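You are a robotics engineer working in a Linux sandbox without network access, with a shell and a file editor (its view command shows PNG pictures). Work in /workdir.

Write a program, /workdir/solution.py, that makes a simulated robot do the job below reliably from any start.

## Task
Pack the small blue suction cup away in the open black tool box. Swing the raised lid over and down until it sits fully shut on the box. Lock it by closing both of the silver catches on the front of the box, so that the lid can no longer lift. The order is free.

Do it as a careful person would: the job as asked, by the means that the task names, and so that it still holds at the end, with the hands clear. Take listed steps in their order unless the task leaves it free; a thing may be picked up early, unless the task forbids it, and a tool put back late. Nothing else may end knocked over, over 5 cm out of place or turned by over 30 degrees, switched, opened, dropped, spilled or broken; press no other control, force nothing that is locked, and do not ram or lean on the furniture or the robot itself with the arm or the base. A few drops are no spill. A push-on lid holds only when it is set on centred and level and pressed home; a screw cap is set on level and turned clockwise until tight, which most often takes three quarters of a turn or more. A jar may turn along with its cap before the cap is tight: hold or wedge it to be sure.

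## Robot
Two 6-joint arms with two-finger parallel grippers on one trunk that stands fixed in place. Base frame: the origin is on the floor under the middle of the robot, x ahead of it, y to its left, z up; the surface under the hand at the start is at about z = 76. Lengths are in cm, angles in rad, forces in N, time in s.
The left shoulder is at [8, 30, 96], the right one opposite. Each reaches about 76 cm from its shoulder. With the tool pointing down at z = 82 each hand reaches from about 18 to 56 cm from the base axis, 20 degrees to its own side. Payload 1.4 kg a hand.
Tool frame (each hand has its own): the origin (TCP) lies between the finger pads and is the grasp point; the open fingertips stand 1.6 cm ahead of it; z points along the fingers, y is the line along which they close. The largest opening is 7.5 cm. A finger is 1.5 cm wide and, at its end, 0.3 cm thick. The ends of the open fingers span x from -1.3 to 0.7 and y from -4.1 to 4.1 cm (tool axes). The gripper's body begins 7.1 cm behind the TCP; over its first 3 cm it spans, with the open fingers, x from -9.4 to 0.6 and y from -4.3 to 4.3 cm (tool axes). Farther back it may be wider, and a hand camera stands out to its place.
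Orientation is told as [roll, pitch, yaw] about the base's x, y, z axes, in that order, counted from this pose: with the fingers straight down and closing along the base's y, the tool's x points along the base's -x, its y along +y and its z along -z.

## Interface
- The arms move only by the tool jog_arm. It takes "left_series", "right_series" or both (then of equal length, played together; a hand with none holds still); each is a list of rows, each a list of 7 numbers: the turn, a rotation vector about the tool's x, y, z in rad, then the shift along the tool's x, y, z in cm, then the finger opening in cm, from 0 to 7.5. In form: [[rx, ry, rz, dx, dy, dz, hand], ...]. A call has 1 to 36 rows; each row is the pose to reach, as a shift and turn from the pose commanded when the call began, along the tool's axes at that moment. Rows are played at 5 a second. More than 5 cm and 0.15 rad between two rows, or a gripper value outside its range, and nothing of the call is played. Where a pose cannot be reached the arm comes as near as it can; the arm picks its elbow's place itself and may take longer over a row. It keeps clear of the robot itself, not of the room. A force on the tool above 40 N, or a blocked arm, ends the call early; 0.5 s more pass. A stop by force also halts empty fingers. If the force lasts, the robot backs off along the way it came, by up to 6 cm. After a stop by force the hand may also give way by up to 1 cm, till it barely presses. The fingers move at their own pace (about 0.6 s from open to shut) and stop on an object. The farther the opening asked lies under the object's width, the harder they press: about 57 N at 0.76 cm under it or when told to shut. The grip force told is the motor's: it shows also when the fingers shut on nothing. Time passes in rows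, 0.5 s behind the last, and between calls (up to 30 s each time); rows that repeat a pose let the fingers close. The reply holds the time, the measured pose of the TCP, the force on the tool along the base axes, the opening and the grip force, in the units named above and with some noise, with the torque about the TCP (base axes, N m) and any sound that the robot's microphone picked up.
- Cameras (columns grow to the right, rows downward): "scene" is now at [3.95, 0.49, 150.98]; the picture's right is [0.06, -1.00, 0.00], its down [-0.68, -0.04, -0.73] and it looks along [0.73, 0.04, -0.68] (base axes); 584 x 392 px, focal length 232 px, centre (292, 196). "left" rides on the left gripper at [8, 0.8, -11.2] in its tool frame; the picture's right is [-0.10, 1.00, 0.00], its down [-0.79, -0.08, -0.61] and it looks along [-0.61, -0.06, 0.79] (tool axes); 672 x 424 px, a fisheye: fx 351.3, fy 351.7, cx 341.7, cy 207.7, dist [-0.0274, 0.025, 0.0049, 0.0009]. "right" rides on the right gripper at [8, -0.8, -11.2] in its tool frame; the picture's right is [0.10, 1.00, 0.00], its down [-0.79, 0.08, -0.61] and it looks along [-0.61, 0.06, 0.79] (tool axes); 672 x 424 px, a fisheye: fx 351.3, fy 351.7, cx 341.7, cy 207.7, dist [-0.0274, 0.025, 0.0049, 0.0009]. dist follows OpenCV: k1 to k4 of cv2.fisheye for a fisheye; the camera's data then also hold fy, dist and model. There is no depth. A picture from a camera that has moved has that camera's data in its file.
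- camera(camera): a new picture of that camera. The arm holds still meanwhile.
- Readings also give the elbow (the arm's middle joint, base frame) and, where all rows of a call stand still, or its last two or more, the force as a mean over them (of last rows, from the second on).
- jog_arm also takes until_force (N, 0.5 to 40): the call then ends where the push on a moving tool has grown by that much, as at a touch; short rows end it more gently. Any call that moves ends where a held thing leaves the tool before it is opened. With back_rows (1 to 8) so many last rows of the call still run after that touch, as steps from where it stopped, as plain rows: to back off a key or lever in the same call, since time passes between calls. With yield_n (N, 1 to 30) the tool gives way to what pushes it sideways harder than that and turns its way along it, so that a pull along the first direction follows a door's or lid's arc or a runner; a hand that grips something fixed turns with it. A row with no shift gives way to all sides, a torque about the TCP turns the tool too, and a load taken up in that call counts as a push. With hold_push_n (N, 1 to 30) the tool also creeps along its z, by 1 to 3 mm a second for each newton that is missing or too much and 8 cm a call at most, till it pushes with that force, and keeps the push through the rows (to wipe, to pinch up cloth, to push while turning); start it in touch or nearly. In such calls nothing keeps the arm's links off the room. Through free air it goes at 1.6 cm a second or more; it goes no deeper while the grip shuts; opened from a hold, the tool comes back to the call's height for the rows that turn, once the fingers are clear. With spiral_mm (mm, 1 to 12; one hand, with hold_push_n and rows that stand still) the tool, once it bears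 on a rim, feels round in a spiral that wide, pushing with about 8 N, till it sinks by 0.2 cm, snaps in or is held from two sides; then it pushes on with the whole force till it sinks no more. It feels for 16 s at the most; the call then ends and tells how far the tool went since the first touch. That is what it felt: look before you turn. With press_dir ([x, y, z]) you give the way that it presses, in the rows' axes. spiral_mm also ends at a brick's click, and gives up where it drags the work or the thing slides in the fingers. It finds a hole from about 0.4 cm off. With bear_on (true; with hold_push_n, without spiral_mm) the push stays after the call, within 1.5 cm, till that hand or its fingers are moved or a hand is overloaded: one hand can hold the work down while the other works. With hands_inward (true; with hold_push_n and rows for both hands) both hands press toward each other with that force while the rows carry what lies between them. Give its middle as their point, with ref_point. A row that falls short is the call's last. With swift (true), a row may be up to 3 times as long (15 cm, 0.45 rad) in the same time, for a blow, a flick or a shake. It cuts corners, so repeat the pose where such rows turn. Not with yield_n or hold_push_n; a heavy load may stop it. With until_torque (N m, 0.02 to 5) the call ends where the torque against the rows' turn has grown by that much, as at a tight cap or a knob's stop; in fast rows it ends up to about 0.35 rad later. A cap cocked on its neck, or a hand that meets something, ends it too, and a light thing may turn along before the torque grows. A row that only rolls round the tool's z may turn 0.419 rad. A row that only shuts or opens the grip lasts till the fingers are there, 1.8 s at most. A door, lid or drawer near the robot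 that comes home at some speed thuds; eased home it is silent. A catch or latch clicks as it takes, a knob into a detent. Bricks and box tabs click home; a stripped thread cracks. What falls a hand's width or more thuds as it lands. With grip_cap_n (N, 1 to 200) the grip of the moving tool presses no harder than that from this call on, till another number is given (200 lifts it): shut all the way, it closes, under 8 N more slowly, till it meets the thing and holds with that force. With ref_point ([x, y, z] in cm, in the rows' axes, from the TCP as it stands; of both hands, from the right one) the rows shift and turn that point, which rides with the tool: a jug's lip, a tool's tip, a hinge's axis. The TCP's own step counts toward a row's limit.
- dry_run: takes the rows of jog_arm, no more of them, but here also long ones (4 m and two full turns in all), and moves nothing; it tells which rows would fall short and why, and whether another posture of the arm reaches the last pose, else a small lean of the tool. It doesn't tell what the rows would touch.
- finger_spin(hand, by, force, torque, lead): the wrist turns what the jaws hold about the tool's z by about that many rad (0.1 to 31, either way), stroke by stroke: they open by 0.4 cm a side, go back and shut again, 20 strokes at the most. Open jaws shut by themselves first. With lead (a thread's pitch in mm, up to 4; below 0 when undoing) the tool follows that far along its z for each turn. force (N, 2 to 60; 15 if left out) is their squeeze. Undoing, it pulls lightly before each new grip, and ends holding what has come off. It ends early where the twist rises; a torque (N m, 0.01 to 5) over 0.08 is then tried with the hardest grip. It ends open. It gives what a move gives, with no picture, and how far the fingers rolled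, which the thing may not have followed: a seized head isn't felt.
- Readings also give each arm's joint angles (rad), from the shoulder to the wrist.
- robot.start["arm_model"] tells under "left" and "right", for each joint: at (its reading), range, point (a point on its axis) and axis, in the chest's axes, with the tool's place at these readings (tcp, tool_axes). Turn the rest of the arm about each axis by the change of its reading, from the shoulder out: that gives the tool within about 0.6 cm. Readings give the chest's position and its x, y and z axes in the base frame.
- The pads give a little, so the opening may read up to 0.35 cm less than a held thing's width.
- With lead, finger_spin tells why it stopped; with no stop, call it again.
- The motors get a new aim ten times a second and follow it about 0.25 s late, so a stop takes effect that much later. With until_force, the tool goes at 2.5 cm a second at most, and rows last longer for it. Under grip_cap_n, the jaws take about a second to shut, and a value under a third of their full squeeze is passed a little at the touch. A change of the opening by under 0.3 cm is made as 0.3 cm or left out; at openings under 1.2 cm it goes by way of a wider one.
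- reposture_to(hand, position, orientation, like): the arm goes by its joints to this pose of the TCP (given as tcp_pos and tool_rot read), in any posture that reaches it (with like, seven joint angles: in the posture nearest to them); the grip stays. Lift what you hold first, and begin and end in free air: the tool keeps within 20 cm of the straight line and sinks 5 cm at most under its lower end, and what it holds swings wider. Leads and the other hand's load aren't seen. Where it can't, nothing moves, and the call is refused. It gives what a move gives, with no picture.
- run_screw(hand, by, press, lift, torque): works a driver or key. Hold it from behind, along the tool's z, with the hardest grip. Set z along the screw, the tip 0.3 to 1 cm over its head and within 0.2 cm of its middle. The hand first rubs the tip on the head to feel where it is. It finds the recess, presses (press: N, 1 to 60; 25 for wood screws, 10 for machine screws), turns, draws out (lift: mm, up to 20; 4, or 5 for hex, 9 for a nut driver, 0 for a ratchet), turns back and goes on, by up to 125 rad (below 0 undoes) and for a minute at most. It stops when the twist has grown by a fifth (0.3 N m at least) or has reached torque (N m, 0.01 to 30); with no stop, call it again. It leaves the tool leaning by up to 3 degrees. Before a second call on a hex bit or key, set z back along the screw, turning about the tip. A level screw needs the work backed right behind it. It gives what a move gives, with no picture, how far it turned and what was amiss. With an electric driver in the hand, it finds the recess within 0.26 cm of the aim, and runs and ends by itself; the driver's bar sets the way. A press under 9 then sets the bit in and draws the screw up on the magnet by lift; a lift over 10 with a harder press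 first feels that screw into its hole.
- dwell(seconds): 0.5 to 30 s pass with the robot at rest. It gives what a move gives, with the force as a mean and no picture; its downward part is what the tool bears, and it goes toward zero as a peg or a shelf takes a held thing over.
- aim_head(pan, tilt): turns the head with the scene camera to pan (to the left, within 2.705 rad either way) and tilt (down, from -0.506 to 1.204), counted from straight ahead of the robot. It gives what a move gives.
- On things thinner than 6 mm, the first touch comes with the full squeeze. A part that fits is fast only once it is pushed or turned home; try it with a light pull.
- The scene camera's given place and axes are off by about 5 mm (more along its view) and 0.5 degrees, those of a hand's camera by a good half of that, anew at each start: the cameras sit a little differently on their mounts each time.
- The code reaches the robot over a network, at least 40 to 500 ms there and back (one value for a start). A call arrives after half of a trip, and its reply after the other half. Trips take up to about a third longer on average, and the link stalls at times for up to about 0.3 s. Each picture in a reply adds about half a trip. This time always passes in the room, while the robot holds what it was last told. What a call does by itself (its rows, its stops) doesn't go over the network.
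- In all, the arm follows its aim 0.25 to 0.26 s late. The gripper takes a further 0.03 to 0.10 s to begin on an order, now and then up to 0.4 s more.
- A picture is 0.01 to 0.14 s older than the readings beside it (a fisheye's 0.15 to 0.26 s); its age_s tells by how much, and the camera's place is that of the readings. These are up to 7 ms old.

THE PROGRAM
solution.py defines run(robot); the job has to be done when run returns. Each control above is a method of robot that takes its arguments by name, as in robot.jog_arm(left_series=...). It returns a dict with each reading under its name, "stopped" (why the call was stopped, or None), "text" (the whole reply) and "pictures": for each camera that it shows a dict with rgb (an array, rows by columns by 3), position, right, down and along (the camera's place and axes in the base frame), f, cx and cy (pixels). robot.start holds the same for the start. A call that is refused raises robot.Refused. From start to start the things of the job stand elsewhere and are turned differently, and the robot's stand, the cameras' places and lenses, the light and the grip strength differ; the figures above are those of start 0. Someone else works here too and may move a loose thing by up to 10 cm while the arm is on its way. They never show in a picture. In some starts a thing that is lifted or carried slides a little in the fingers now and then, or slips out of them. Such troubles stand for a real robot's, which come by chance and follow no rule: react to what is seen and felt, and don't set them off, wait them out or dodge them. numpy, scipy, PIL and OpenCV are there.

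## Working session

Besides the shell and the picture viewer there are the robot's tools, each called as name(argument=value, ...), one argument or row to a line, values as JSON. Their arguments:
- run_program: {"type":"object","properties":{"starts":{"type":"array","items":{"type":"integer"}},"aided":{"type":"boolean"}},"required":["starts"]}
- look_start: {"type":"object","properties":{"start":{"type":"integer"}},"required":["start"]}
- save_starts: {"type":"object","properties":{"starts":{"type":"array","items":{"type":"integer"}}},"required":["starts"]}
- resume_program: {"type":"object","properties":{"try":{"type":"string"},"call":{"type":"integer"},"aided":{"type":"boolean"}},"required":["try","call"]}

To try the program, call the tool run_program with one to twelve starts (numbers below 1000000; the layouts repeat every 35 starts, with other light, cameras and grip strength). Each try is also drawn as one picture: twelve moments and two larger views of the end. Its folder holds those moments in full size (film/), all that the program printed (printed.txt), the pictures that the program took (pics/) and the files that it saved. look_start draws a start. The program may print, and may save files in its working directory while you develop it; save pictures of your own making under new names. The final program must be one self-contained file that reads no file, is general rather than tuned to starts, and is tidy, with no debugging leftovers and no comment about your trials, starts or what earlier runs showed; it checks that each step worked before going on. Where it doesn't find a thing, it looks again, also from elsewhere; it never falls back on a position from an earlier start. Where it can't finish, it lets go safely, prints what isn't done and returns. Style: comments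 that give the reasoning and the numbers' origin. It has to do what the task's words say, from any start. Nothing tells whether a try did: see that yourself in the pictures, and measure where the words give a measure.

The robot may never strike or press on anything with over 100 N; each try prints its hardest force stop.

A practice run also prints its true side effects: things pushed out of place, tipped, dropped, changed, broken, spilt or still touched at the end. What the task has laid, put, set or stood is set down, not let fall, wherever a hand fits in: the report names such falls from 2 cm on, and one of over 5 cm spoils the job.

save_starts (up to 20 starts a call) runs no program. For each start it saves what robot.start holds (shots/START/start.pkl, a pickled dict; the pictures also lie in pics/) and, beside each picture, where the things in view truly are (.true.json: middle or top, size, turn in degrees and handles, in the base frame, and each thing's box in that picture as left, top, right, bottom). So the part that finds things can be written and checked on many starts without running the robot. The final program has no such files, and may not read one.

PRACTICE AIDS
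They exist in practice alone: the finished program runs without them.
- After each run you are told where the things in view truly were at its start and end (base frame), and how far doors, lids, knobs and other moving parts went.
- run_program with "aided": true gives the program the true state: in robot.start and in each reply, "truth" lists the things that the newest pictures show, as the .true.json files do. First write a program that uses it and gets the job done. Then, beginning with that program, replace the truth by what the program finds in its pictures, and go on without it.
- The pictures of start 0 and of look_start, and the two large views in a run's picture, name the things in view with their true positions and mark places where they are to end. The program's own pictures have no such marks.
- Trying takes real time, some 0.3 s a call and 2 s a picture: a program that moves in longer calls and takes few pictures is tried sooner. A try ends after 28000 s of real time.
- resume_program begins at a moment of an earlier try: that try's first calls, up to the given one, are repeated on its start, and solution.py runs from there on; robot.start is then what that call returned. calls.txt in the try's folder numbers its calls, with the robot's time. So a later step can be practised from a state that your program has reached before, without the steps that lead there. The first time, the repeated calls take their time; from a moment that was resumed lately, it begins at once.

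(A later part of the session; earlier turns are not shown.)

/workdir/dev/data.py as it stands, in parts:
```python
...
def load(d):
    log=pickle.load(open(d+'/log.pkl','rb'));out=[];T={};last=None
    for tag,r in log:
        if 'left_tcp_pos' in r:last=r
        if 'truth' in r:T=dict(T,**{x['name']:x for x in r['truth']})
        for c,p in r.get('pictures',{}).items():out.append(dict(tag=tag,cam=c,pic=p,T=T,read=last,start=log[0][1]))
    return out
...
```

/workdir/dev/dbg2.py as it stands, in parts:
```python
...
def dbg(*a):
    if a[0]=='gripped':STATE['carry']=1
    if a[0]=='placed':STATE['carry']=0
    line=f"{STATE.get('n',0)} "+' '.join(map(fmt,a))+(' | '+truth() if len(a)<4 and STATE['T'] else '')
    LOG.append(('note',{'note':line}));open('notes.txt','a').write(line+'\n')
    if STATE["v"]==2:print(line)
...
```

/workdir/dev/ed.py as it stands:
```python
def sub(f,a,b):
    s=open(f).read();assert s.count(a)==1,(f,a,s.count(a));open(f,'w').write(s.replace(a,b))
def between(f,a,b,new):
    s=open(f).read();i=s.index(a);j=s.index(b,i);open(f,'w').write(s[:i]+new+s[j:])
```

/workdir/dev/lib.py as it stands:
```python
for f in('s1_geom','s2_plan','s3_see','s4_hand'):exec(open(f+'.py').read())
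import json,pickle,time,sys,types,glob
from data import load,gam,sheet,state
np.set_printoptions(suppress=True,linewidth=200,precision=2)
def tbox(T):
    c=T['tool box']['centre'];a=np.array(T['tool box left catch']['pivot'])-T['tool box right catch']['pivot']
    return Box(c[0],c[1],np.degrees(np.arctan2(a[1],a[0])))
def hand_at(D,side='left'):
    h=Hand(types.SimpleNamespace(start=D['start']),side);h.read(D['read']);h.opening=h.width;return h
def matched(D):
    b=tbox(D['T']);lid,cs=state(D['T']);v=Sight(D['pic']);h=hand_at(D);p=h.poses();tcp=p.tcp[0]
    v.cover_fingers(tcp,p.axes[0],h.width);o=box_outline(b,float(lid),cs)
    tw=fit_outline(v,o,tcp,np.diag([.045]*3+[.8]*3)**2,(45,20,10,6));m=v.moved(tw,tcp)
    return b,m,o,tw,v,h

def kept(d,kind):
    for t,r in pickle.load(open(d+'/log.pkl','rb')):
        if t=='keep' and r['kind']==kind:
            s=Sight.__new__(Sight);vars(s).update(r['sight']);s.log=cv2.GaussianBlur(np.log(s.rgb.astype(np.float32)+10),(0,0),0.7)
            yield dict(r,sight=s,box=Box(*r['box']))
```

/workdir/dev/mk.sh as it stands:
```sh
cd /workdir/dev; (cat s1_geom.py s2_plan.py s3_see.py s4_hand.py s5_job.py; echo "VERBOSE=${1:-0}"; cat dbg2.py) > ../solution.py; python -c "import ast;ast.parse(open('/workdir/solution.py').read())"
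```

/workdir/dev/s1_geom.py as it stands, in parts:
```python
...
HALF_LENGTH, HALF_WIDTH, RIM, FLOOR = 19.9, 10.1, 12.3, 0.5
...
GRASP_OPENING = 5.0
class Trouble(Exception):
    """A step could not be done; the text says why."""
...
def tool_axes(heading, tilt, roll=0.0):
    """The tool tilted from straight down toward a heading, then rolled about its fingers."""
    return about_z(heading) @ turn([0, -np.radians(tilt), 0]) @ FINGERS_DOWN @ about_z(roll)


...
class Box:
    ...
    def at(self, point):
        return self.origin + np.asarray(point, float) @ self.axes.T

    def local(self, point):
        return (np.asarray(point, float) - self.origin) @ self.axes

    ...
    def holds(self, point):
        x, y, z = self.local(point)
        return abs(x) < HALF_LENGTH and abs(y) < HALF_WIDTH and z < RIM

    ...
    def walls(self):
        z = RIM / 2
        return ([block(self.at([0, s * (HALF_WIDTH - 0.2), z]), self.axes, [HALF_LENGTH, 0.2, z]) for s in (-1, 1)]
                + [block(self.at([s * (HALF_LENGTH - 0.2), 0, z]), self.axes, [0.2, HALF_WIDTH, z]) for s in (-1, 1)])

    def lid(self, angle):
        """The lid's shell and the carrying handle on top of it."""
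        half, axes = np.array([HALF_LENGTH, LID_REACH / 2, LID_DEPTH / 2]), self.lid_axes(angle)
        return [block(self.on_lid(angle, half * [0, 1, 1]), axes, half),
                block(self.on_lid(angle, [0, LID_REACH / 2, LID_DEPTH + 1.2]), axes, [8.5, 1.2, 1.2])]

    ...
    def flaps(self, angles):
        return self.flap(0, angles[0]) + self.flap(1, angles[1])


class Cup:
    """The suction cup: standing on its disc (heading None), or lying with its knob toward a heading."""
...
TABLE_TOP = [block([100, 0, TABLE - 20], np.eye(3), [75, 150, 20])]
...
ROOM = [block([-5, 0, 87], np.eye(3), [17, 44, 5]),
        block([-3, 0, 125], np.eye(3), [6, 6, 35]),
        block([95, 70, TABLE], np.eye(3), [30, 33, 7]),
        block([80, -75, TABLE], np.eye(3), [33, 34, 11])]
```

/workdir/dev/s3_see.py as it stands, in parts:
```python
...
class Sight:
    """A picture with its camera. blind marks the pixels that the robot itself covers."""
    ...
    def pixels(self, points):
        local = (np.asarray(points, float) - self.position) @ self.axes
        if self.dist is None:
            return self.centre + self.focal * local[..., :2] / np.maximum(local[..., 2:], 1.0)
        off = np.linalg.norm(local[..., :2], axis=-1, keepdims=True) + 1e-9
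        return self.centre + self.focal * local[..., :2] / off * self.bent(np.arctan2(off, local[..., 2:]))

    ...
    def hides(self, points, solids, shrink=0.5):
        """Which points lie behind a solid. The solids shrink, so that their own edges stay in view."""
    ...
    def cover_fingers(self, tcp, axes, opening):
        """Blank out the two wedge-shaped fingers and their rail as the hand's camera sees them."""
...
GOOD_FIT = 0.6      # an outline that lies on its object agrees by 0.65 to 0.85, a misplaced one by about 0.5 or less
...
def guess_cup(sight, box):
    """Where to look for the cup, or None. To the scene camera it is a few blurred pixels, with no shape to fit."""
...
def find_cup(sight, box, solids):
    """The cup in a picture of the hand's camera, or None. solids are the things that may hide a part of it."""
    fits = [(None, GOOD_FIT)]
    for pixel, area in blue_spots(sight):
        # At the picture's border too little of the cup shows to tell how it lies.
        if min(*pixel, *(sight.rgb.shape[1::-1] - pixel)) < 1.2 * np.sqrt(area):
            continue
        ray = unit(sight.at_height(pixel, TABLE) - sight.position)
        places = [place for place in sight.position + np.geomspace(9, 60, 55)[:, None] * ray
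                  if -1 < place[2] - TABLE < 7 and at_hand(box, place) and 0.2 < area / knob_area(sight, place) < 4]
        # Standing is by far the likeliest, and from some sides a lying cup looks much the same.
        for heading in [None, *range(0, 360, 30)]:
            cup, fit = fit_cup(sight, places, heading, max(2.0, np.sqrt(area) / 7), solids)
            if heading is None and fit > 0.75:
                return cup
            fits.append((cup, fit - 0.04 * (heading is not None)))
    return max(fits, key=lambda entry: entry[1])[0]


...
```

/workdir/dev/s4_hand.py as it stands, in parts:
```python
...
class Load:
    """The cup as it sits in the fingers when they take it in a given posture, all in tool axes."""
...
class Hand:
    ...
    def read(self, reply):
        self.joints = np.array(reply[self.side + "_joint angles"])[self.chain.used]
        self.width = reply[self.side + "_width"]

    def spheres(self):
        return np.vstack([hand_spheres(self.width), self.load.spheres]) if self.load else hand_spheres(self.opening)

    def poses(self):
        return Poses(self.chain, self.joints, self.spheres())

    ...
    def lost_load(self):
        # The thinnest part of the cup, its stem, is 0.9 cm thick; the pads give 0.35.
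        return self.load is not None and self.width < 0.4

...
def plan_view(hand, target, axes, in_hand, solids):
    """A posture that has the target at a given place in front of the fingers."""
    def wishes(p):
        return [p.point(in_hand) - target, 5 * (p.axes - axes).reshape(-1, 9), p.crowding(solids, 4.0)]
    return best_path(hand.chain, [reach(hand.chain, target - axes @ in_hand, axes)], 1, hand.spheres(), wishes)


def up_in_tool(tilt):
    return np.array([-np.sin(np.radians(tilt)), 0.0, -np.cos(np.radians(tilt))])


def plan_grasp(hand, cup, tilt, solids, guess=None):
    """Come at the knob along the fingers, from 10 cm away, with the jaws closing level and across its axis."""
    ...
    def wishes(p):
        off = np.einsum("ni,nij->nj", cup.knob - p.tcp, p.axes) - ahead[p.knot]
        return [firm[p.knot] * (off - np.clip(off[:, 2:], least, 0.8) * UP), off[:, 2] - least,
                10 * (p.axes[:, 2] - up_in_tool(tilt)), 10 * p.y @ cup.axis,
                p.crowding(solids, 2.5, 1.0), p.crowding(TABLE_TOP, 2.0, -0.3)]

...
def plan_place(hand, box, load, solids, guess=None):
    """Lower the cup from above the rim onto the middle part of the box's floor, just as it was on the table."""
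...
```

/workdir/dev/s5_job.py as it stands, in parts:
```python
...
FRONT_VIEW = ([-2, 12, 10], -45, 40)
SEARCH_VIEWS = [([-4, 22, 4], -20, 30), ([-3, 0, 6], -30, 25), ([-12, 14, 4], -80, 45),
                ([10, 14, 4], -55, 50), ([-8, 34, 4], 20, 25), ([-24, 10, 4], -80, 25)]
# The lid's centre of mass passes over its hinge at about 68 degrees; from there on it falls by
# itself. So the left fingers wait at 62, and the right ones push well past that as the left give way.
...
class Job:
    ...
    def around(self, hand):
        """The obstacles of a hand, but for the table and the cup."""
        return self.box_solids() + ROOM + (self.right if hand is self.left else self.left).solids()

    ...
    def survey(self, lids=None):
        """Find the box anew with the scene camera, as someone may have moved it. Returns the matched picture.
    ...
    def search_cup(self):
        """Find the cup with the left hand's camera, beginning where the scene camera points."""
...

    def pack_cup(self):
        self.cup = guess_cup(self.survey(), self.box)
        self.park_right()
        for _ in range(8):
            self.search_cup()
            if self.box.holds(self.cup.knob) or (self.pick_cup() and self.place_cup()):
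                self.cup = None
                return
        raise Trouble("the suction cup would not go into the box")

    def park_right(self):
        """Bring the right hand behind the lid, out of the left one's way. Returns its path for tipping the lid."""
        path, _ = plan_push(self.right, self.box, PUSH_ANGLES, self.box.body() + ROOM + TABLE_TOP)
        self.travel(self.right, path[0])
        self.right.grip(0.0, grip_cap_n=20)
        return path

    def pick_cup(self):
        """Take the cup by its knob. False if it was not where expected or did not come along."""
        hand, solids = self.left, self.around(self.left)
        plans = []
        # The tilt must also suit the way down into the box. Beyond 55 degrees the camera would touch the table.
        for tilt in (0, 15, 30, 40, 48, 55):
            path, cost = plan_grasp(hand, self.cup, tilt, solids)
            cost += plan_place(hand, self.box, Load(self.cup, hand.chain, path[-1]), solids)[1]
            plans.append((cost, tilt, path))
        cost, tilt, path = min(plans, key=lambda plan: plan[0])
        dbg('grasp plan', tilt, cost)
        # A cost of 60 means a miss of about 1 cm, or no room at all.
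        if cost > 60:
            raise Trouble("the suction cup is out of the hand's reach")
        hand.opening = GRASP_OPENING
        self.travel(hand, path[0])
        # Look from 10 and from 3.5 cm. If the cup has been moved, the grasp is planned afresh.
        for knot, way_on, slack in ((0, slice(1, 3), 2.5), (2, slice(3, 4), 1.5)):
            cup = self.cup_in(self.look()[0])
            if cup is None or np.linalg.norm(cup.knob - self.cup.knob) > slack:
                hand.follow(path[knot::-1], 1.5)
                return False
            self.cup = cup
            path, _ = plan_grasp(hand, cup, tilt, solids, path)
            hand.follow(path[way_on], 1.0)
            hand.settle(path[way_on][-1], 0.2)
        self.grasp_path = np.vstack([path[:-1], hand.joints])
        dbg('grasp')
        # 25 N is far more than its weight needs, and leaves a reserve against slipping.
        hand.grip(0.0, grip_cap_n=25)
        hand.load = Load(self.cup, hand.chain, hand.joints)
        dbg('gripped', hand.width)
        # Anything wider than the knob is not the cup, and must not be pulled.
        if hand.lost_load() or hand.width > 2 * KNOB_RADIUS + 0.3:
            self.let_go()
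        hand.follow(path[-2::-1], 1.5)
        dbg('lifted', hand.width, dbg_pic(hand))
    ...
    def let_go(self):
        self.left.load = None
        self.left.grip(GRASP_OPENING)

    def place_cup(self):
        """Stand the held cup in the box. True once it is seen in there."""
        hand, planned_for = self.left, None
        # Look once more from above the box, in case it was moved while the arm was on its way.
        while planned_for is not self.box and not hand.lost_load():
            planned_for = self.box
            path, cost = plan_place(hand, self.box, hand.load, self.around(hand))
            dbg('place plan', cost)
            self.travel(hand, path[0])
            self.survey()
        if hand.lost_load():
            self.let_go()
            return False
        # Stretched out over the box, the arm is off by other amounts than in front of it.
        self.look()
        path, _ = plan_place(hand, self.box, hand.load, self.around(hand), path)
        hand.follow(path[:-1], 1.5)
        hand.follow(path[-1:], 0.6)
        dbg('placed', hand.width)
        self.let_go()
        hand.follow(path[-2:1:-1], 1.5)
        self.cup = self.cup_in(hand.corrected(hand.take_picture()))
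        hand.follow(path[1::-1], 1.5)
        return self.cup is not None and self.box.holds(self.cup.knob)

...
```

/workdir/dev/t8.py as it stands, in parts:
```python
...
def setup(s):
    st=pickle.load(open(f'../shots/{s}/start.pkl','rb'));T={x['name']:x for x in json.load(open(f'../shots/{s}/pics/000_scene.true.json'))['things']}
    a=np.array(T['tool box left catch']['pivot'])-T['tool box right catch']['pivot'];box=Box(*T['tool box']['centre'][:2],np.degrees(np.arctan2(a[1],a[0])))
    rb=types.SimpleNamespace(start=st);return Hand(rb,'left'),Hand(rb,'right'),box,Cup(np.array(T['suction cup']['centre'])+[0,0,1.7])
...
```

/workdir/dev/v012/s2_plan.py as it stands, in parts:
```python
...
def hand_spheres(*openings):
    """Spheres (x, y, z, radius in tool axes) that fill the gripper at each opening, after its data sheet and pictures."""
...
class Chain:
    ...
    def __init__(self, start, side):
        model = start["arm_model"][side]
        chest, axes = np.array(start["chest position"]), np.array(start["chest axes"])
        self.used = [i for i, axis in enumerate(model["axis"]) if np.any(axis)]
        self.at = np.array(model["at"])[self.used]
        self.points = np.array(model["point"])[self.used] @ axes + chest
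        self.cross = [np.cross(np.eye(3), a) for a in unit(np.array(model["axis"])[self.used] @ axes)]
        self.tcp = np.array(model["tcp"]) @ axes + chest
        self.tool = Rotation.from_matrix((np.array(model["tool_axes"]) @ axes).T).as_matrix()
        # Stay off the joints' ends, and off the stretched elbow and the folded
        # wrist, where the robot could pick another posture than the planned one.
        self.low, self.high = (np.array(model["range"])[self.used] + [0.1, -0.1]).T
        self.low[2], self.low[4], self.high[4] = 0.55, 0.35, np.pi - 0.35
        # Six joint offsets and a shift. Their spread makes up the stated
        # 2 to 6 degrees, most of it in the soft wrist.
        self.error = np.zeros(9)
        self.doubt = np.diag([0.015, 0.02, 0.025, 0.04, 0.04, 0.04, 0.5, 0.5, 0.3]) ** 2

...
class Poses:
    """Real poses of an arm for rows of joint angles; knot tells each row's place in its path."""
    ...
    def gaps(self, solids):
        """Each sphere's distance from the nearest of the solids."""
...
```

```bash
cd /workdir/dev; export OMP_NUM_THREADS=1; python brief.py 16; python t19.py '016*' | grep -v "tilt 0 "
```

```text
016_start66 cup- cup g48/1.42 cup cup G1.44 DROP L0.00 cup- cup(lying) g40/5.43 cup(lying) ["left hand out of reach, approached as far as the arm can: row 4 (row 4: the arm would me cup(lying) ["left hand out of reach, approached as far as the arm can: row 1 (row 1: the arm would me G0.00 ["left hand out of reach, approached as far as the arm can: row 1 (row 1: the arm would me L5.00 cup- cup(lying) g40/5.36 cup(lying) ["left hand out of reach, approached as far as the arm can: row 4 (row 4: the arm would me cup(lying) ["left hand out of reach, approached as far as the arm can: row 1 (row 1: the arm would me G0.00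 ["left hand out of reach, approached as far as the arm can: row 1 (row 1: the arm would me L5.04 cup- cup(lying) g40/5.40 cup(lying) ["left hand out of reach, approached as far as the arm can: row 4 (row 4: the arm would me cup(lying) ["left hand out of reach, approached as far as the arm can: row 1 (row 1: the arm would me G0.00 ["left hand out of reach, approached as far as the arm can: row 1 (row 1: the arm would me L4.96 cup- cup(lying) g40/5.48 cup(lying) ["left hand out of reach, approached as far as the arm can: row 4 (row 4: the arm would me cup(lying) ["left hand out of reach, approached as far as the arm can: row 1 (row 1: the arm would me G0.00 ["left hand out of reach, approached as far as the arm can: row 1 (row 1: the arm would me L5.02 cup- cup(lying) g40/5.22 cup(lying) ["left hand out of reach, approached as far as the arm can: row 5 (row 5: the arm would me cup(lying) ["left hand out of reach, approached as far as the arm can: row 1 (row 1: the arm would me G0.00 ["left hand out of reach, approached as far as the arm can: row 1 (row 1: the arm would me L5.02 cup- cup(lying) g40/5.46 cup(lying) ["left hand out of reach, approached as far as the arm can: row 5 (row 5: the arm would me cup(lying) ["left hand out of reach, approached as far as the arm can: row 1 (row 1: the arm would me G0.00 ["left hand out of reach, approached as far as the arm can: row 1 (row 1: the arm would me L5.04 cup- cup(lying) g40/5.29 cup(lying) ["left hand out of reach, approached as far as the arm can: row 4 (row 4: the arm would me cup(lying) ["left hand out of reach, approached as far as the arm can: row 1 (row 1: the arm would me G0.00 ["left hand out of reach, approached as far as the arm can: row 1 (row 1: the arm would me L4.96 | looks 32 min 0.63 surveys 9 min 0.77 Stopped: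 the suction cup would not go into the box. Not done: pack the suction cup, shut the lid, close the catches.
016_start67 cup- cup g48/1.44 cup cup G1.39 DROP L0.00 cup- cup g48/1.48 cup cup G1.40 L1.40 P1.40 [53.3,-11.3,78.5] cup p62.7 t49.1 l3.5 l-0.0 <click> <click> a25:27:0.25 a75:27:0.48 | looks 14 min 0.57 surveys 6 min 0.74 
016_start69 cup- cup g48/1.68 cup cup G1.46 DROP L0.00 cup- cup g48/1.70 cup cup G1.44 L1.46 P1.43 [52.1,-4.4,78.5] cup p62.9 t47.9 l4.6 l-0.0 <click> <click> a35:27:0.24 a65:27:0.39 | looks 14 min 0.61 surveys 6 min 0.73 
016_start70 cup- cup g48/1.52 cup cup G1.44 L1.44 DROP cup- cup(lying) g30/2.01 cup(lying) cup- cup- cup(lying) g30/2.01 cup- cup- cup(lying) g30/2.02 cup(lying) cup(lying) G1.44 L1.44 P1.44 [59.4,-2.2,78.2] cup- cup- cup- cup- cup(lying) p64.7 t49.8 l5.4 <thud> l-0.0 <click> <click> a35:27:0.26 a95:27:0.55 | looks 25 min 0.68 surveys 10 min 0.72 
016_start73 cup- cup g48/1.71 cup cup G1.42 L1.40 DROP cup- cup- cup- cup(lying) p65.1 t50.8 l4.9 <thud> l-0.0 <click> <click> a35:27:0.28 a70:27:0.45 | looks 13 min 0.65 surveys 6 min 0.75 
016_start75 cup- cup g40/1.53 cup cup G1.44 L1.44 DROP cup- cup(lying) p64.9 t50.3 l5.6 l-0.0 <click> <click> a35:27:0.24 a65:27:0.42 | looks 11 min 0.66 surveys 6 min 0.76 
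start66 30     [ 254. -298.]   22 tilt 102 yaw -89.0 0.0
start66 33 vis [362. 103.] [0.55 0.78] (array([-0.62,  0.28, -0.04]), 169) 34 tilt 102 yaw -89.0 0.7
start66 36 vis [340. 106.] [0.52 0.71] (array([-0.25,  0.12,  0.25]), 169) 25 tilt 102 yaw -89.0 0.9
start66 39 vis [344. 126.] [0.44 0.73] (array([ 0.11, -0.01,  0.25]), 169) 22 tilt 102 yaw -89.0 1.1
start66 48     [ 251. -304.]   22 tilt 102 yaw -89.0 0.0
start66 51 vis [360. 107.] [0.54 0.75] (array([-0.73,  0.27,  0.18]), 168) 34 tilt 102 yaw -89.0 0.7
start66 54 vis [344. 103.] [0.5  0.69] (array([-0.59,  0.18,  0.43]), 169) 25 tilt 102 yaw -89.0 0.9
start66 57 vis [344. 129.] [0.42 0.65] (array([-0.2 ,  0.02,  0.14]), 169) 22 tilt 102 yaw -89.0 1.1
start66 66     [ 253. -301.]   22 tilt 102 yaw -89.0 0.0
start66 69 vis [360. 103.] [0.52 0.79] (array([-0.73,  0.3 ,  0.15]), 170) 34 tilt 102 yaw -89.0 0.7
start66 72 vis [337. 102.] [0.52 0.72] (array([-0.5 ,  0.17,  0.38]), 169) 25 tilt 102 yaw -89.0 0.9
start66 75 vis [346. 130.] [0.41 0.73] (array([-0.15, -0.03,  0.16]), 168) 22 tilt 102 yaw -89.0 1.1
start66 84     [ 255. -300.]   22 tilt 102 yaw -89.0 0.0
start66 87 vis [360. 103.] [0.54 0.71] (array([-0.79,  0.4 ,  0.44]), 170) 34 tilt 102 yaw -89.0 0.8
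start66 90 vis [336.  99.] [0.5  0.65] (array([-0.31,  0.11,  0.4 ]), 169) 25 tilt 102 yaw -89.0 0.9
start66 93 vis [345. 129.] [0.4  0.71] (array([-0.13, -0.06,  0.11]), 168) 22 tilt 102 yaw -89.0 1.1
start66 102     [ 250. -307.]   22 tilt 102 yaw -89.0 0.0
start66 105 vis [353. 105.] [0.53 0.77] (array([-0.63,  0.4 ,  0.51]), 168) 34 tilt 102 yaw -89.0 0.8
start66 108 vis [341. 101.] [0.5  0.69] (array([-0.47,  0.3 ,  0.38]), 169) 25 tilt 102 yaw -89.0 0.9
start66 111 vis [342. 130.] [0.43 0.69] (array([-0.39,  0.15,  0.34]), 169) 23 tilt 102 yaw -89.0 1.0
start66 120     [ 248. -309.]   22 tilt 102 yaw -89.0 0.0
start66 123 vis [361. 106.] [0.52 0.77] (array([-0.9 ,  0.23,  0.56]), 168) 34 tilt 102 yaw -89.0 0.7
start66 126 vis [342.  98.] [0.51 0.69] (array([-0.72,  0.11,  0.46]), 169) 25 tilt 102 yaw -89.0 0.9
start66 129 vis [347. 131.] [0.39 0.66] (array([-0.52,  0.02,  0.27]), 169) 22 tilt 102 yaw -89.0 1.1
start66 138     [ 251. -304.]   22 tilt 102 yaw -89.0 0.0
start66 141 vis [360. 107.] [0.54 0.77] (array([-0.61,  0.21, -0.04]), 169) 33 tilt 102 yaw -89.0 0.8
start66 144 vis [337. 101.] [0.51 0.72] (array([-0.51,  0.2 ,  0.35]), 169) 25 tilt 102 yaw -89.0 0.9
start66 147 vis [343. 130.] [0.42 0.72] (array([-0.3 ,  0.05,  0.2 ]), 169) 22 tilt 102 yaw -89.0 1.1
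start70 32     [ 455. -123.]   24 tilt 102 yaw 40.0 0.0
start70 35 vis [345. 110.] [0.42 0.75] (array([-0.41,  0.17,  0.23]), 132) 34 tilt 102 yaw 40.0 0.8
start70 38 vis [339. 120.] [0.35 0.76] (array([0.28, 0.02, 0.47]), 132) 25 tilt 102 yaw 40.0 0.9
start70 42 vis [346. 166.] [0.33 0.61]  19 tilt 102 yaw 40.0 1.2
start70 48     [ 451. -115.] [0. 0.]  25 tilt 102 yaw 40.0 0.0
start70 51 vis [351. 104.] [0.42 0.73] (array([-0.3 ,  0.28,  0.23]), 133) 34 tilt 102 yaw 40.0 0.8
start70 54 vis [334. 119.] [0.47 0.63]  25 tilt 102 yaw 40.0 0.9
start70 60     [ 454. -108.]   24 tilt 102 yaw 40.0 0.0
start70 63 vis [353. 104.] [0.4  0.75] (array([-0.33,  0.28,  0.25]), 132) 34 tilt 102 yaw 40.0 0.8
start70 66 vis [351. 128.] [0.46 0.74] (array([-0.69,  0.11,  0.28]), 132) 25 tilt 102 yaw 40.0 0.9
start70 71 vis [355. 166.] [0.36 0.67] (array([-0.16, -0.59,  0.48]), 132) 19 tilt 102 yaw 40.0 1.2
start70 88 vis [346. 144.] [0.28 0.58]  18 tilt 102 yaw 72.0 1.2
start70 94     [297. 101.] [0. 0.]  45 tilt 102 yaw 72.0 0.0
start70 97     [359. 110.]   34 tilt 102 yaw 72.0 0.0
start70 100     [216. 187.]   46 tilt 102 yaw 72.0 0.0
start70 103 vis [368. 110.] [0.4  0.75] (array([ 0.95, -0.42, -0.9 ]), 165) 36 tilt 102 yaw 72.0 0.8
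start73 34     [337. 105.]   43 tilt 102 yaw 37.0 0.0
start73 37     [360.  95.]   32 tilt 102 yaw 37.0 0.0
start73 40     [249. 191.]   45 tilt 102 yaw 37.0 0.0
start73 43 vis [410.  96.] [0.26 0.7 ] (array([ 0.88, -0.33, -0.78]), 254) 36 tilt 102 yaw 37.0 0.7
start75 35     [306. 130.]   48 tilt 102 yaw 96.0 0.0
start75 38 vis [348. 102.] [0.37 0.73] (array([ 0.02, -0.06,  0.14]), -1) 32 tilt 102 yaw 96.0 0.8
```

View /workdir/pics/s.png

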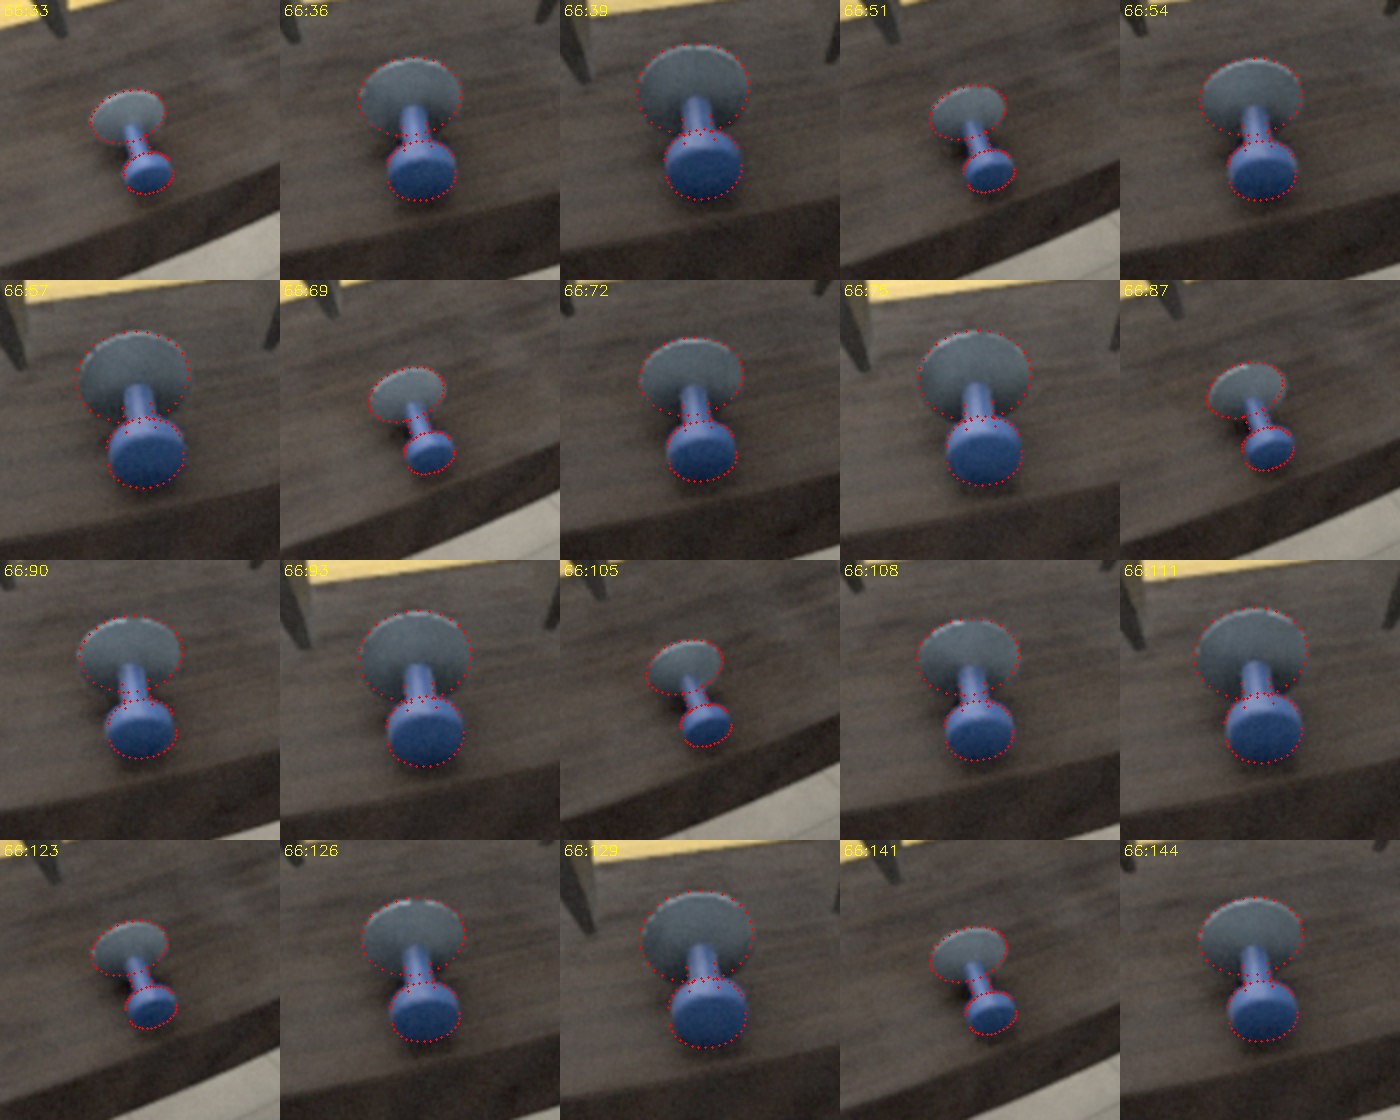

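```bash
cd /workdir/dev; export OMP_NUM_THREADS=1; grep "out of reach" ../runs/016_start66/notes.txt | head -3 | cut -c1-500; python - <<'E'
import pickle
log=dict((t,r) for t,r in pickle.load(open('/workdir/runs/016_start66/log.pkl','rb')) if t.isdigit())
for n in (34,35,37,38,40,41):
    r=log[str(n)];print(n,r.get('left_joint angles'),r.get('left_tcp_pos'),r.get('left_elbow'))
E
grep -l "out of reach" ../runs/01*/notes.txt; python t19.py '016*7[035]' >/dev/null; cp ../pics/s.png ../pics/a.png
```

```text
37   !  ["left hand out of reach, approached as far as the arm can: row 4 (row 4: the arm would meet the robot's body; short by 0.9 cm and 0.0 rad)"]  
40   !  ["left hand out of reach, approached as far as the arm can: row 1 (row 1: the arm would meet the robot's body; short by 0.8 cm and 0.0 rad)"]  
43   !  ["left hand out of reach, approached as far as the arm can: row 1 (row 1: the arm would meet the robot's body; short by 1.4 cm and 0.0 rad)"]  
34 [0.068, -0.386, 0.0, 2.737, 0.176, 1.504, -0.047] [29.81, 27.49, 85.35] [-1.9, 30.49, 120.52]
35 [0.068, -0.386, 0.0, 2.737, 0.178, 1.503, -0.049] [29.8, 27.49, 85.34] [-1.9, 30.49, 120.52]
37 [0.094, -0.225, 0.0, 2.789, -0.061, 1.524, -0.019] [31.08, 26.92, 82.54] [2.1, 30.4, 121.7]
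38 [0.094, -0.225, 0.0, 2.789, -0.059, 1.522, -0.019] [31.07, 26.92, 82.54] [2.1, 30.4, 121.7]
40 [0.094, -0.218, 0.0, 2.789, -0.066, 1.524, -0.019] [31.12, 26.88, 82.46] [2.31, 30.3, 121.8]
41 [0.098, -0.213, 0.0, 2.793, -0.073, 1.531, -0.012] [31.13, 26.92, 82.34] [2.43, 30.29, 121.79]
../runs/016_start66/notes.txt
```

View /workdir/pics/a.png

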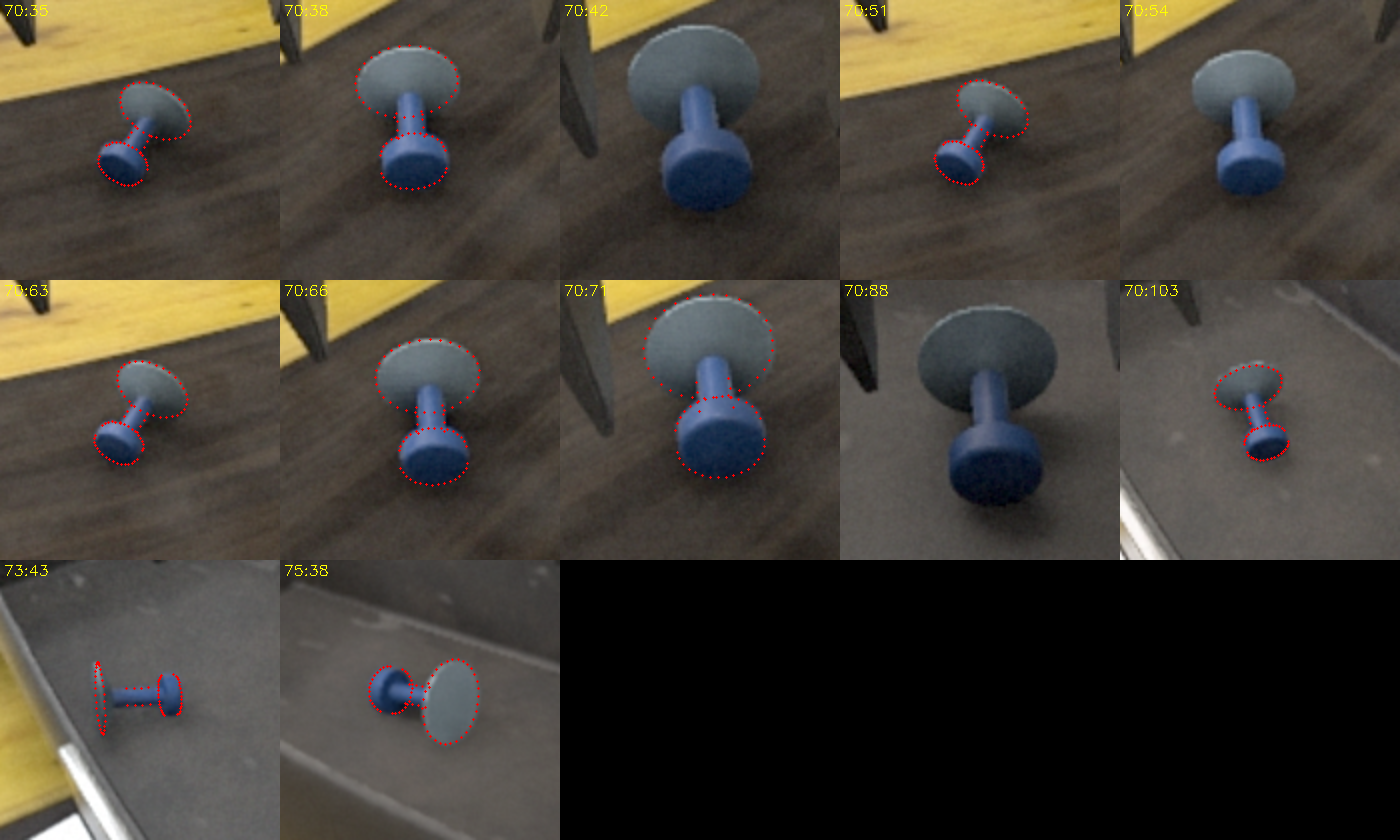

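```bash
cd /workdir/dev; export OMP_NUM_THREADS=1; python - <<'E'
import pickle,glob,numpy as np
M=[]
for d in sorted(glob.glob('/workdir/runs/01[2-5]*')):
    log=pickle.load(open(d+'/log.pkl','rb'))
    M.append([max(r[s+'_joint angles'][3] for t,r in log if s+'_joint angles' in r) for s in('left','right')])
print(np.sort(np.array(M),axis=0)[-8:].T)
from ed import *
sub('s2_plan.py','''        # Stay off the joints' ends, and off the stretched elbow and the folded
        # wrist, where the robot could pick another posture than the planned one.
''','''        # Stay off the joints' ends, and off the stretched elbow and the folded wrist, where the robot could
        # pick another posture than the planned one. Bent by 2.8 rad, the elbow brings the wrist to the shoulder.
''')
sub('s2_plan.py','self.low[2], self.low[4], self.high[4] = 0.55, 0.35, np.pi - 0.35','self.low[[2, 4]], self.high[[2, 4]] = (0.55, 0.35), (2.68, np.pi - 0.35)')
sub('s3_see.py','''    fits = [(None, GOOD_FIT)]
''','''    # The colour has already told what it is, so its outline may be fainter than the box's.
    fits = [(None, GOOD_FIT - 0.09)]
''')
sub('s4_hand.py','10 * (p.axes[:, 2] - up_in_tool(tilt)), 10 * p.y @ cup.axis,','10 * (p.axes[:, 2] - up_in_tool(tilt)), 5 * p.y @ cup.axis,')
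f='s5_job.py'
between(f,'    def pack_cup(self):','    def park_right','''    def pack_cup(self):
        self.cup = guess_cup(self.survey(), self.box)
        self.park_right()
        set_down, tried = False, []
        for _ in range(7):
            self.search_cup()
            inside = self.box.holds(self.cup.knob)
            if inside and set_down:
                break
            # A cup that has slipped and fallen into the box is taken up again too, if the hand has room there.
            cost, tilt, path = self.choose_grasp(tried)
            if cost > (TIGHT_PLAN if inside else HOPELESS_PLAN):
                break
            if self.pick_cup(tilt, path, tried):
                set_down = self.place_cup()
                if set_down and self.cup and self.box.holds(self.cup.knob):
                    break
        else:
            self.search_cup()
        if not self.box.holds(self.cup.knob):
            raise Trouble("the hand cannot get hold of the suction cup")
        self.cup = None

''')
between(f,'    def pick_cup(self):','        hand.opening = GRASP_OPENING','''    def choose_grasp(self, tried):
        """The cost, tilt and path of the best grasp. Tilts that were tried before come second."""
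        hand, solids, plans = self.left, self.around(self.left), []
        # The tilt must also suit the way down into the box. Beyond 55 degrees the camera would touch the table.
        for tilt in (0, 15, 30, 40, 48, 55):
            path, cost = plan_grasp(hand, self.cup, tilt, solids)
            cost += plan_place(hand, self.box, Load(self.cup, hand.chain, path[-1]), solids)[1]
            plans.append((cost + 3 * tried.count(tilt), tilt, path))
        dbg('grasp plan', *min(plans, key=lambda plan: plan[0])[1::-1])
        return min(plans, key=lambda plan: plan[0])

    def pick_cup(self, tilt, path, tried):
        """Take the cup by its knob. False if it was not where expected or did not come along."""
        hand, solids = self.left, self.around(self.left)
''')
sub(f,'''        self.grasp_path = np.vstack([path[:-1], hand.joints])
''','''        self.grasp_path = np.vstack([path[:-1], hand.joints])
        tried.append(tilt)
''')
sub(f,'''"""Stand the held cup in the box. True once it is seen in there."""''','''"""Set the held cup down in the box and look at it there. False if it slipped out on the way."""''')
sub(f,'''        dbg('placed', hand.width)
        self.let_go()''','''        dbg('placed', hand.width)
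        set_down = not hand.lost_load()
        self.let_go()''')
sub(f,'return self.cup is not None and self.box.holds(self.cup.knob)','return set_down')
sub(f,'''SEARCH_VIEWS = [([-4, 22, 4], -20, 30), ([-3, 0, 6], -30, 25), ([-12, 14, 4], -80, 45),
                ([10, 14, 4], -55, 50), ([-8, 34, 4], 20, 25), ([-24, 10, 4], -80, 25)]
''','''SEARCH_VIEWS = [([-4, 22, 4], -20, 30), ([2, 0, 6], -10, 20), ([-10, 0, 6], -40, 5), ([-12, 14, 4], -80, 45),
                ([10, 14, 4], -55, 50), ([-8, 34, 4], 20, 25), ([-24, 10, 4], -80, 25)]
# Costs of a plan: 30 means grazing a wall, 200 missing the mark by 2 cm.
TIGHT_PLAN, HOPELESS_PLAN = 30, 200
''')
E
cat > t21.py <<'E'
from t8 import *
exec(open('s5_job.py').read().split('class Job')[0])
for s in map(int,sys.argv[1:]):
    L,R,box,cup=setup(s);B=box.walls()+box.lid(105.)+box.flaps((100,100))+ROOM
    print('layout',s,box.origin[:2])
    from scipy.spatial import ConvexHull
    seen=np.zeros((9,19),int);g=np.stack(np.meshgrid(np.linspace(-18,18,19),np.linspace(8,-8,9),[2.0]),-1).reshape(-1,3)
    pic=pickle.load(open(f'../shots/{s}/start.pkl','rb'))['pictures']['left'];v0=Sight(pic);p0=L.poses()
    for k,(pt,h,t) in enumerate(SEARCH_VIEWS[1:3]):
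        V,c=plan_view(L,box.at(pt),tool_axes(box.yaw+h,t),np.array([-5,0,17.]),B+TABLE_TOP);p=Poses(L.chain,V,L.spheres())
        v=Sight(pic);Rm=p.axes[0]@p0.axes[0].T;v.position=p.tcp[0]+Rm@(v0.position-p0.tcp[0]);v.axes=Rm@v0.axes;v.cover_fingers(p.tcp[0],p.axes[0],5)
        P=box.at(g);px=v.pixels(P);ok=(px>30).all(1)&(px<[640,394]).all(1)&~v.hides(P,box.walls()+box.flaps((100,100)),0);q=np.clip(px,0,[671,423]).astype(int);ok&=v.blind[q[:,1],q[:,0]]==0
        seen+=ok.reshape(9,19)*(k+1);print(c,box.local(v.position))
    print(seen)
    for xy in ((0,0),(-8,5),(6,-5),(12,4),(-14,-3)):
        out=[]
        for h in (None,0,45,90,135,180,270):
            cup=Cup(box.at([*xy,FLOOR+(3.8 if h is None else 1.1)]),h);res=[]
            for tilt in (0,15,30,48):
                G,cg=plan_grasp(L,cup,tilt,B);res.append((cg,tilt,G))
            cg,tilt,G=min(res,key=lambda r:r[0]);pg=Poses(L.chain,G,hand_spheres(5,1.5))
            out.append(f'{h}:{cg:3.0f}/{tilt}/{pg.gaps(B).min():4.1f}/{np.degrees(np.arcsin(abs(pg.y[-1]@cup.axis))):.0f}')
        print(xy,' '.join(out),flush=True)
E
(python t21.py 9 > a.txt &  python t21.py 1 > b.txt; wait); cat a.txt b.txt
```

```text
[[2.578 2.597 2.637 2.721 2.721 2.749 2.773 2.95 ]
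 [1.648 1.648 1.679 1.689 1.712 1.721 1.745 2.072]]
layout 9 [52. -5.]
4.7109453138664144e-11 [-19.4   4.6  28.1]
0.19369808224238977 [-22.5  11.7  31.9]
[[0 0 0 2 2 2 2 2 3 3 3 3 3 3 3 3 3 3 2]
 [0 0 2 2 2 2 2 3 3 3 3 3 3 3 3 3 2 2 2]
 [0 2 2 2 2 2 2 3 3 3 3 3 3 3 3 2 2 2 2]
 [0 2 2 2 2 2 2 3 3 3 3 3 3 3 3 3 3 3 3]
 [0 2 2 2 2 2 3 3 1 1 1 1 1 1 1 1 1 1 1]
 [0 2 2 2 2 2 3 3 3 1 1 1 1 1 1 1 1 1 1]
 [0 2 2 2 2 2 3 3 3 3 1 1 1 1 1 1 1 1 1]
 [0 2 2 2 2 3 3 3 3 3 3 3 1 1 1 1 1 1 1]
 [0 2 2 2 2 3 3 3 3 3 3 3 3 1 1 1 1 1 1]]
(0, 0) None:  0/30/ 2.3/0 0:  1/30/ 1.4/0 45: 13/30/ 1.1/17 90: 15/30/-0.4/0 135:  7/15/ 1.0/13 180:  1/30/ 1.4/0 270: 15/30/-0.4/1
(-8, 5) None:  0/0/ 2.5/1 0: 13/0/ 0.3/13 45:  4/0/ 0.6/10 90:  1/0/ 1.0/0 135:  5/0/ 0.8/11 180: 14/0/ 0.2/13 270:  1/0/ 1.0/0
(6, -5) None:  1/48/ 1.7/0 0:  8/48/ 1.0/14 45: 64/30/ 0.7/37 90: 46/30/ 0.7/38 135:  5/48/ 1.2/3 180:  7/48/ 1.1/11 270: 40/30/ 0.6/38
(12, 4) None:  2/48/ 1.3/0 0:  4/48/ 1.0/5 45: 22/48/ 1.1/29 90: 75/30/-1.0/8 135: 41/48/ 0.6/32 180:  4/48/ 1.0/4 270: 82/30/-0.9/17
(-14, -3) None:  1/0/ 2.0/1 0:  2/0/ 1.0/1 45:  4/0/ 0.7/0 90: 24/0/ 0.5/19 135: 17/0/ 0.7/29 180:  2/0/ 1.0/1 270: 24/0/ 0.6/19
layout 1 [ 62. -10.]
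2.6416373225225156 [-22.9   8.2  22.9]
3.0590069027749376 [-26.1  14.7  28.3]
[[0 0 0 0 0 0 0 1 1 1 1 1 1 1 1 1 1 1 1]
 [0 0 2 2 2 2 2 3 3 3 3 3 3 3 3 3 3 3 2]
 [0 0 2 2 2 2 2 3 3 3 3 3 3 3 3 3 2 2 2]
 [0 0 2 2 2 2 3 3 3 3 3 3 3 3 3 3 3 2 2]
 [0 0 2 2 2 2 3 3 3 1 1 1 1 3 3 3 3 3 3]
 [0 0 2 2 2 2 3 3 3 1 1 1 1 1 1 1 1 1 1]
 [0 0 2 2 2 3 3 3 3 3 1 1 1 1 1 1 1 1 1]
 [0 0 2 2 2 3 3 3 3 3 3 3 1 1 1 1 1 1 1]
 [0 0 2 2 2 3 3 3 3 3 3 3 3 1 1 1 1 1 1]]
(0, 0) None:  5/48/ 0.8/1 0: 19/48/ 0.7/15 45: 77/48/-0.0/42 90: 61/48/-0.9/14 135: 52/48/-1.4/19 180: 18/48/ 0.8/13 270: 65/48/-0.9/21
(-8, 5) None: 23/30/ 0.6/11 0: 37/30/-0.8/6 45: 41/0/ 0.6/3 90: 41/15/-0.1/12 135: 51/30/-1.0/14 180: 36/30/-0.8/3 270: 40/15/-0.1/10
(6, -5) None:138/48/-1.0/16 0:272/48/-2.8/11 45:331/48/-2.8/37 90:331/48/-3.0/54 135:276/48/-2.9/37 180:269/48/-2.8/7 270:319/48/-2.9/28
(12, 4) None:314/48/-2.1/41 0:610/30/-2.7/17 45:560/48/-3.0/21 90:597/30/-3.0/1 135:596/48/-3.0/24 180:655/0/-2.6/29 270:614/30/-3.0/20
(-14, -3) None: 13/30/ 0.6/8 0: 36/30/-1.1/4 45: 46/0/ 0.6/1 90: 47/30/-0.9/3 135: 38/30/-0.5/19 180: 35/30/-1.1/1 270: 47/30/-0.9/2
```

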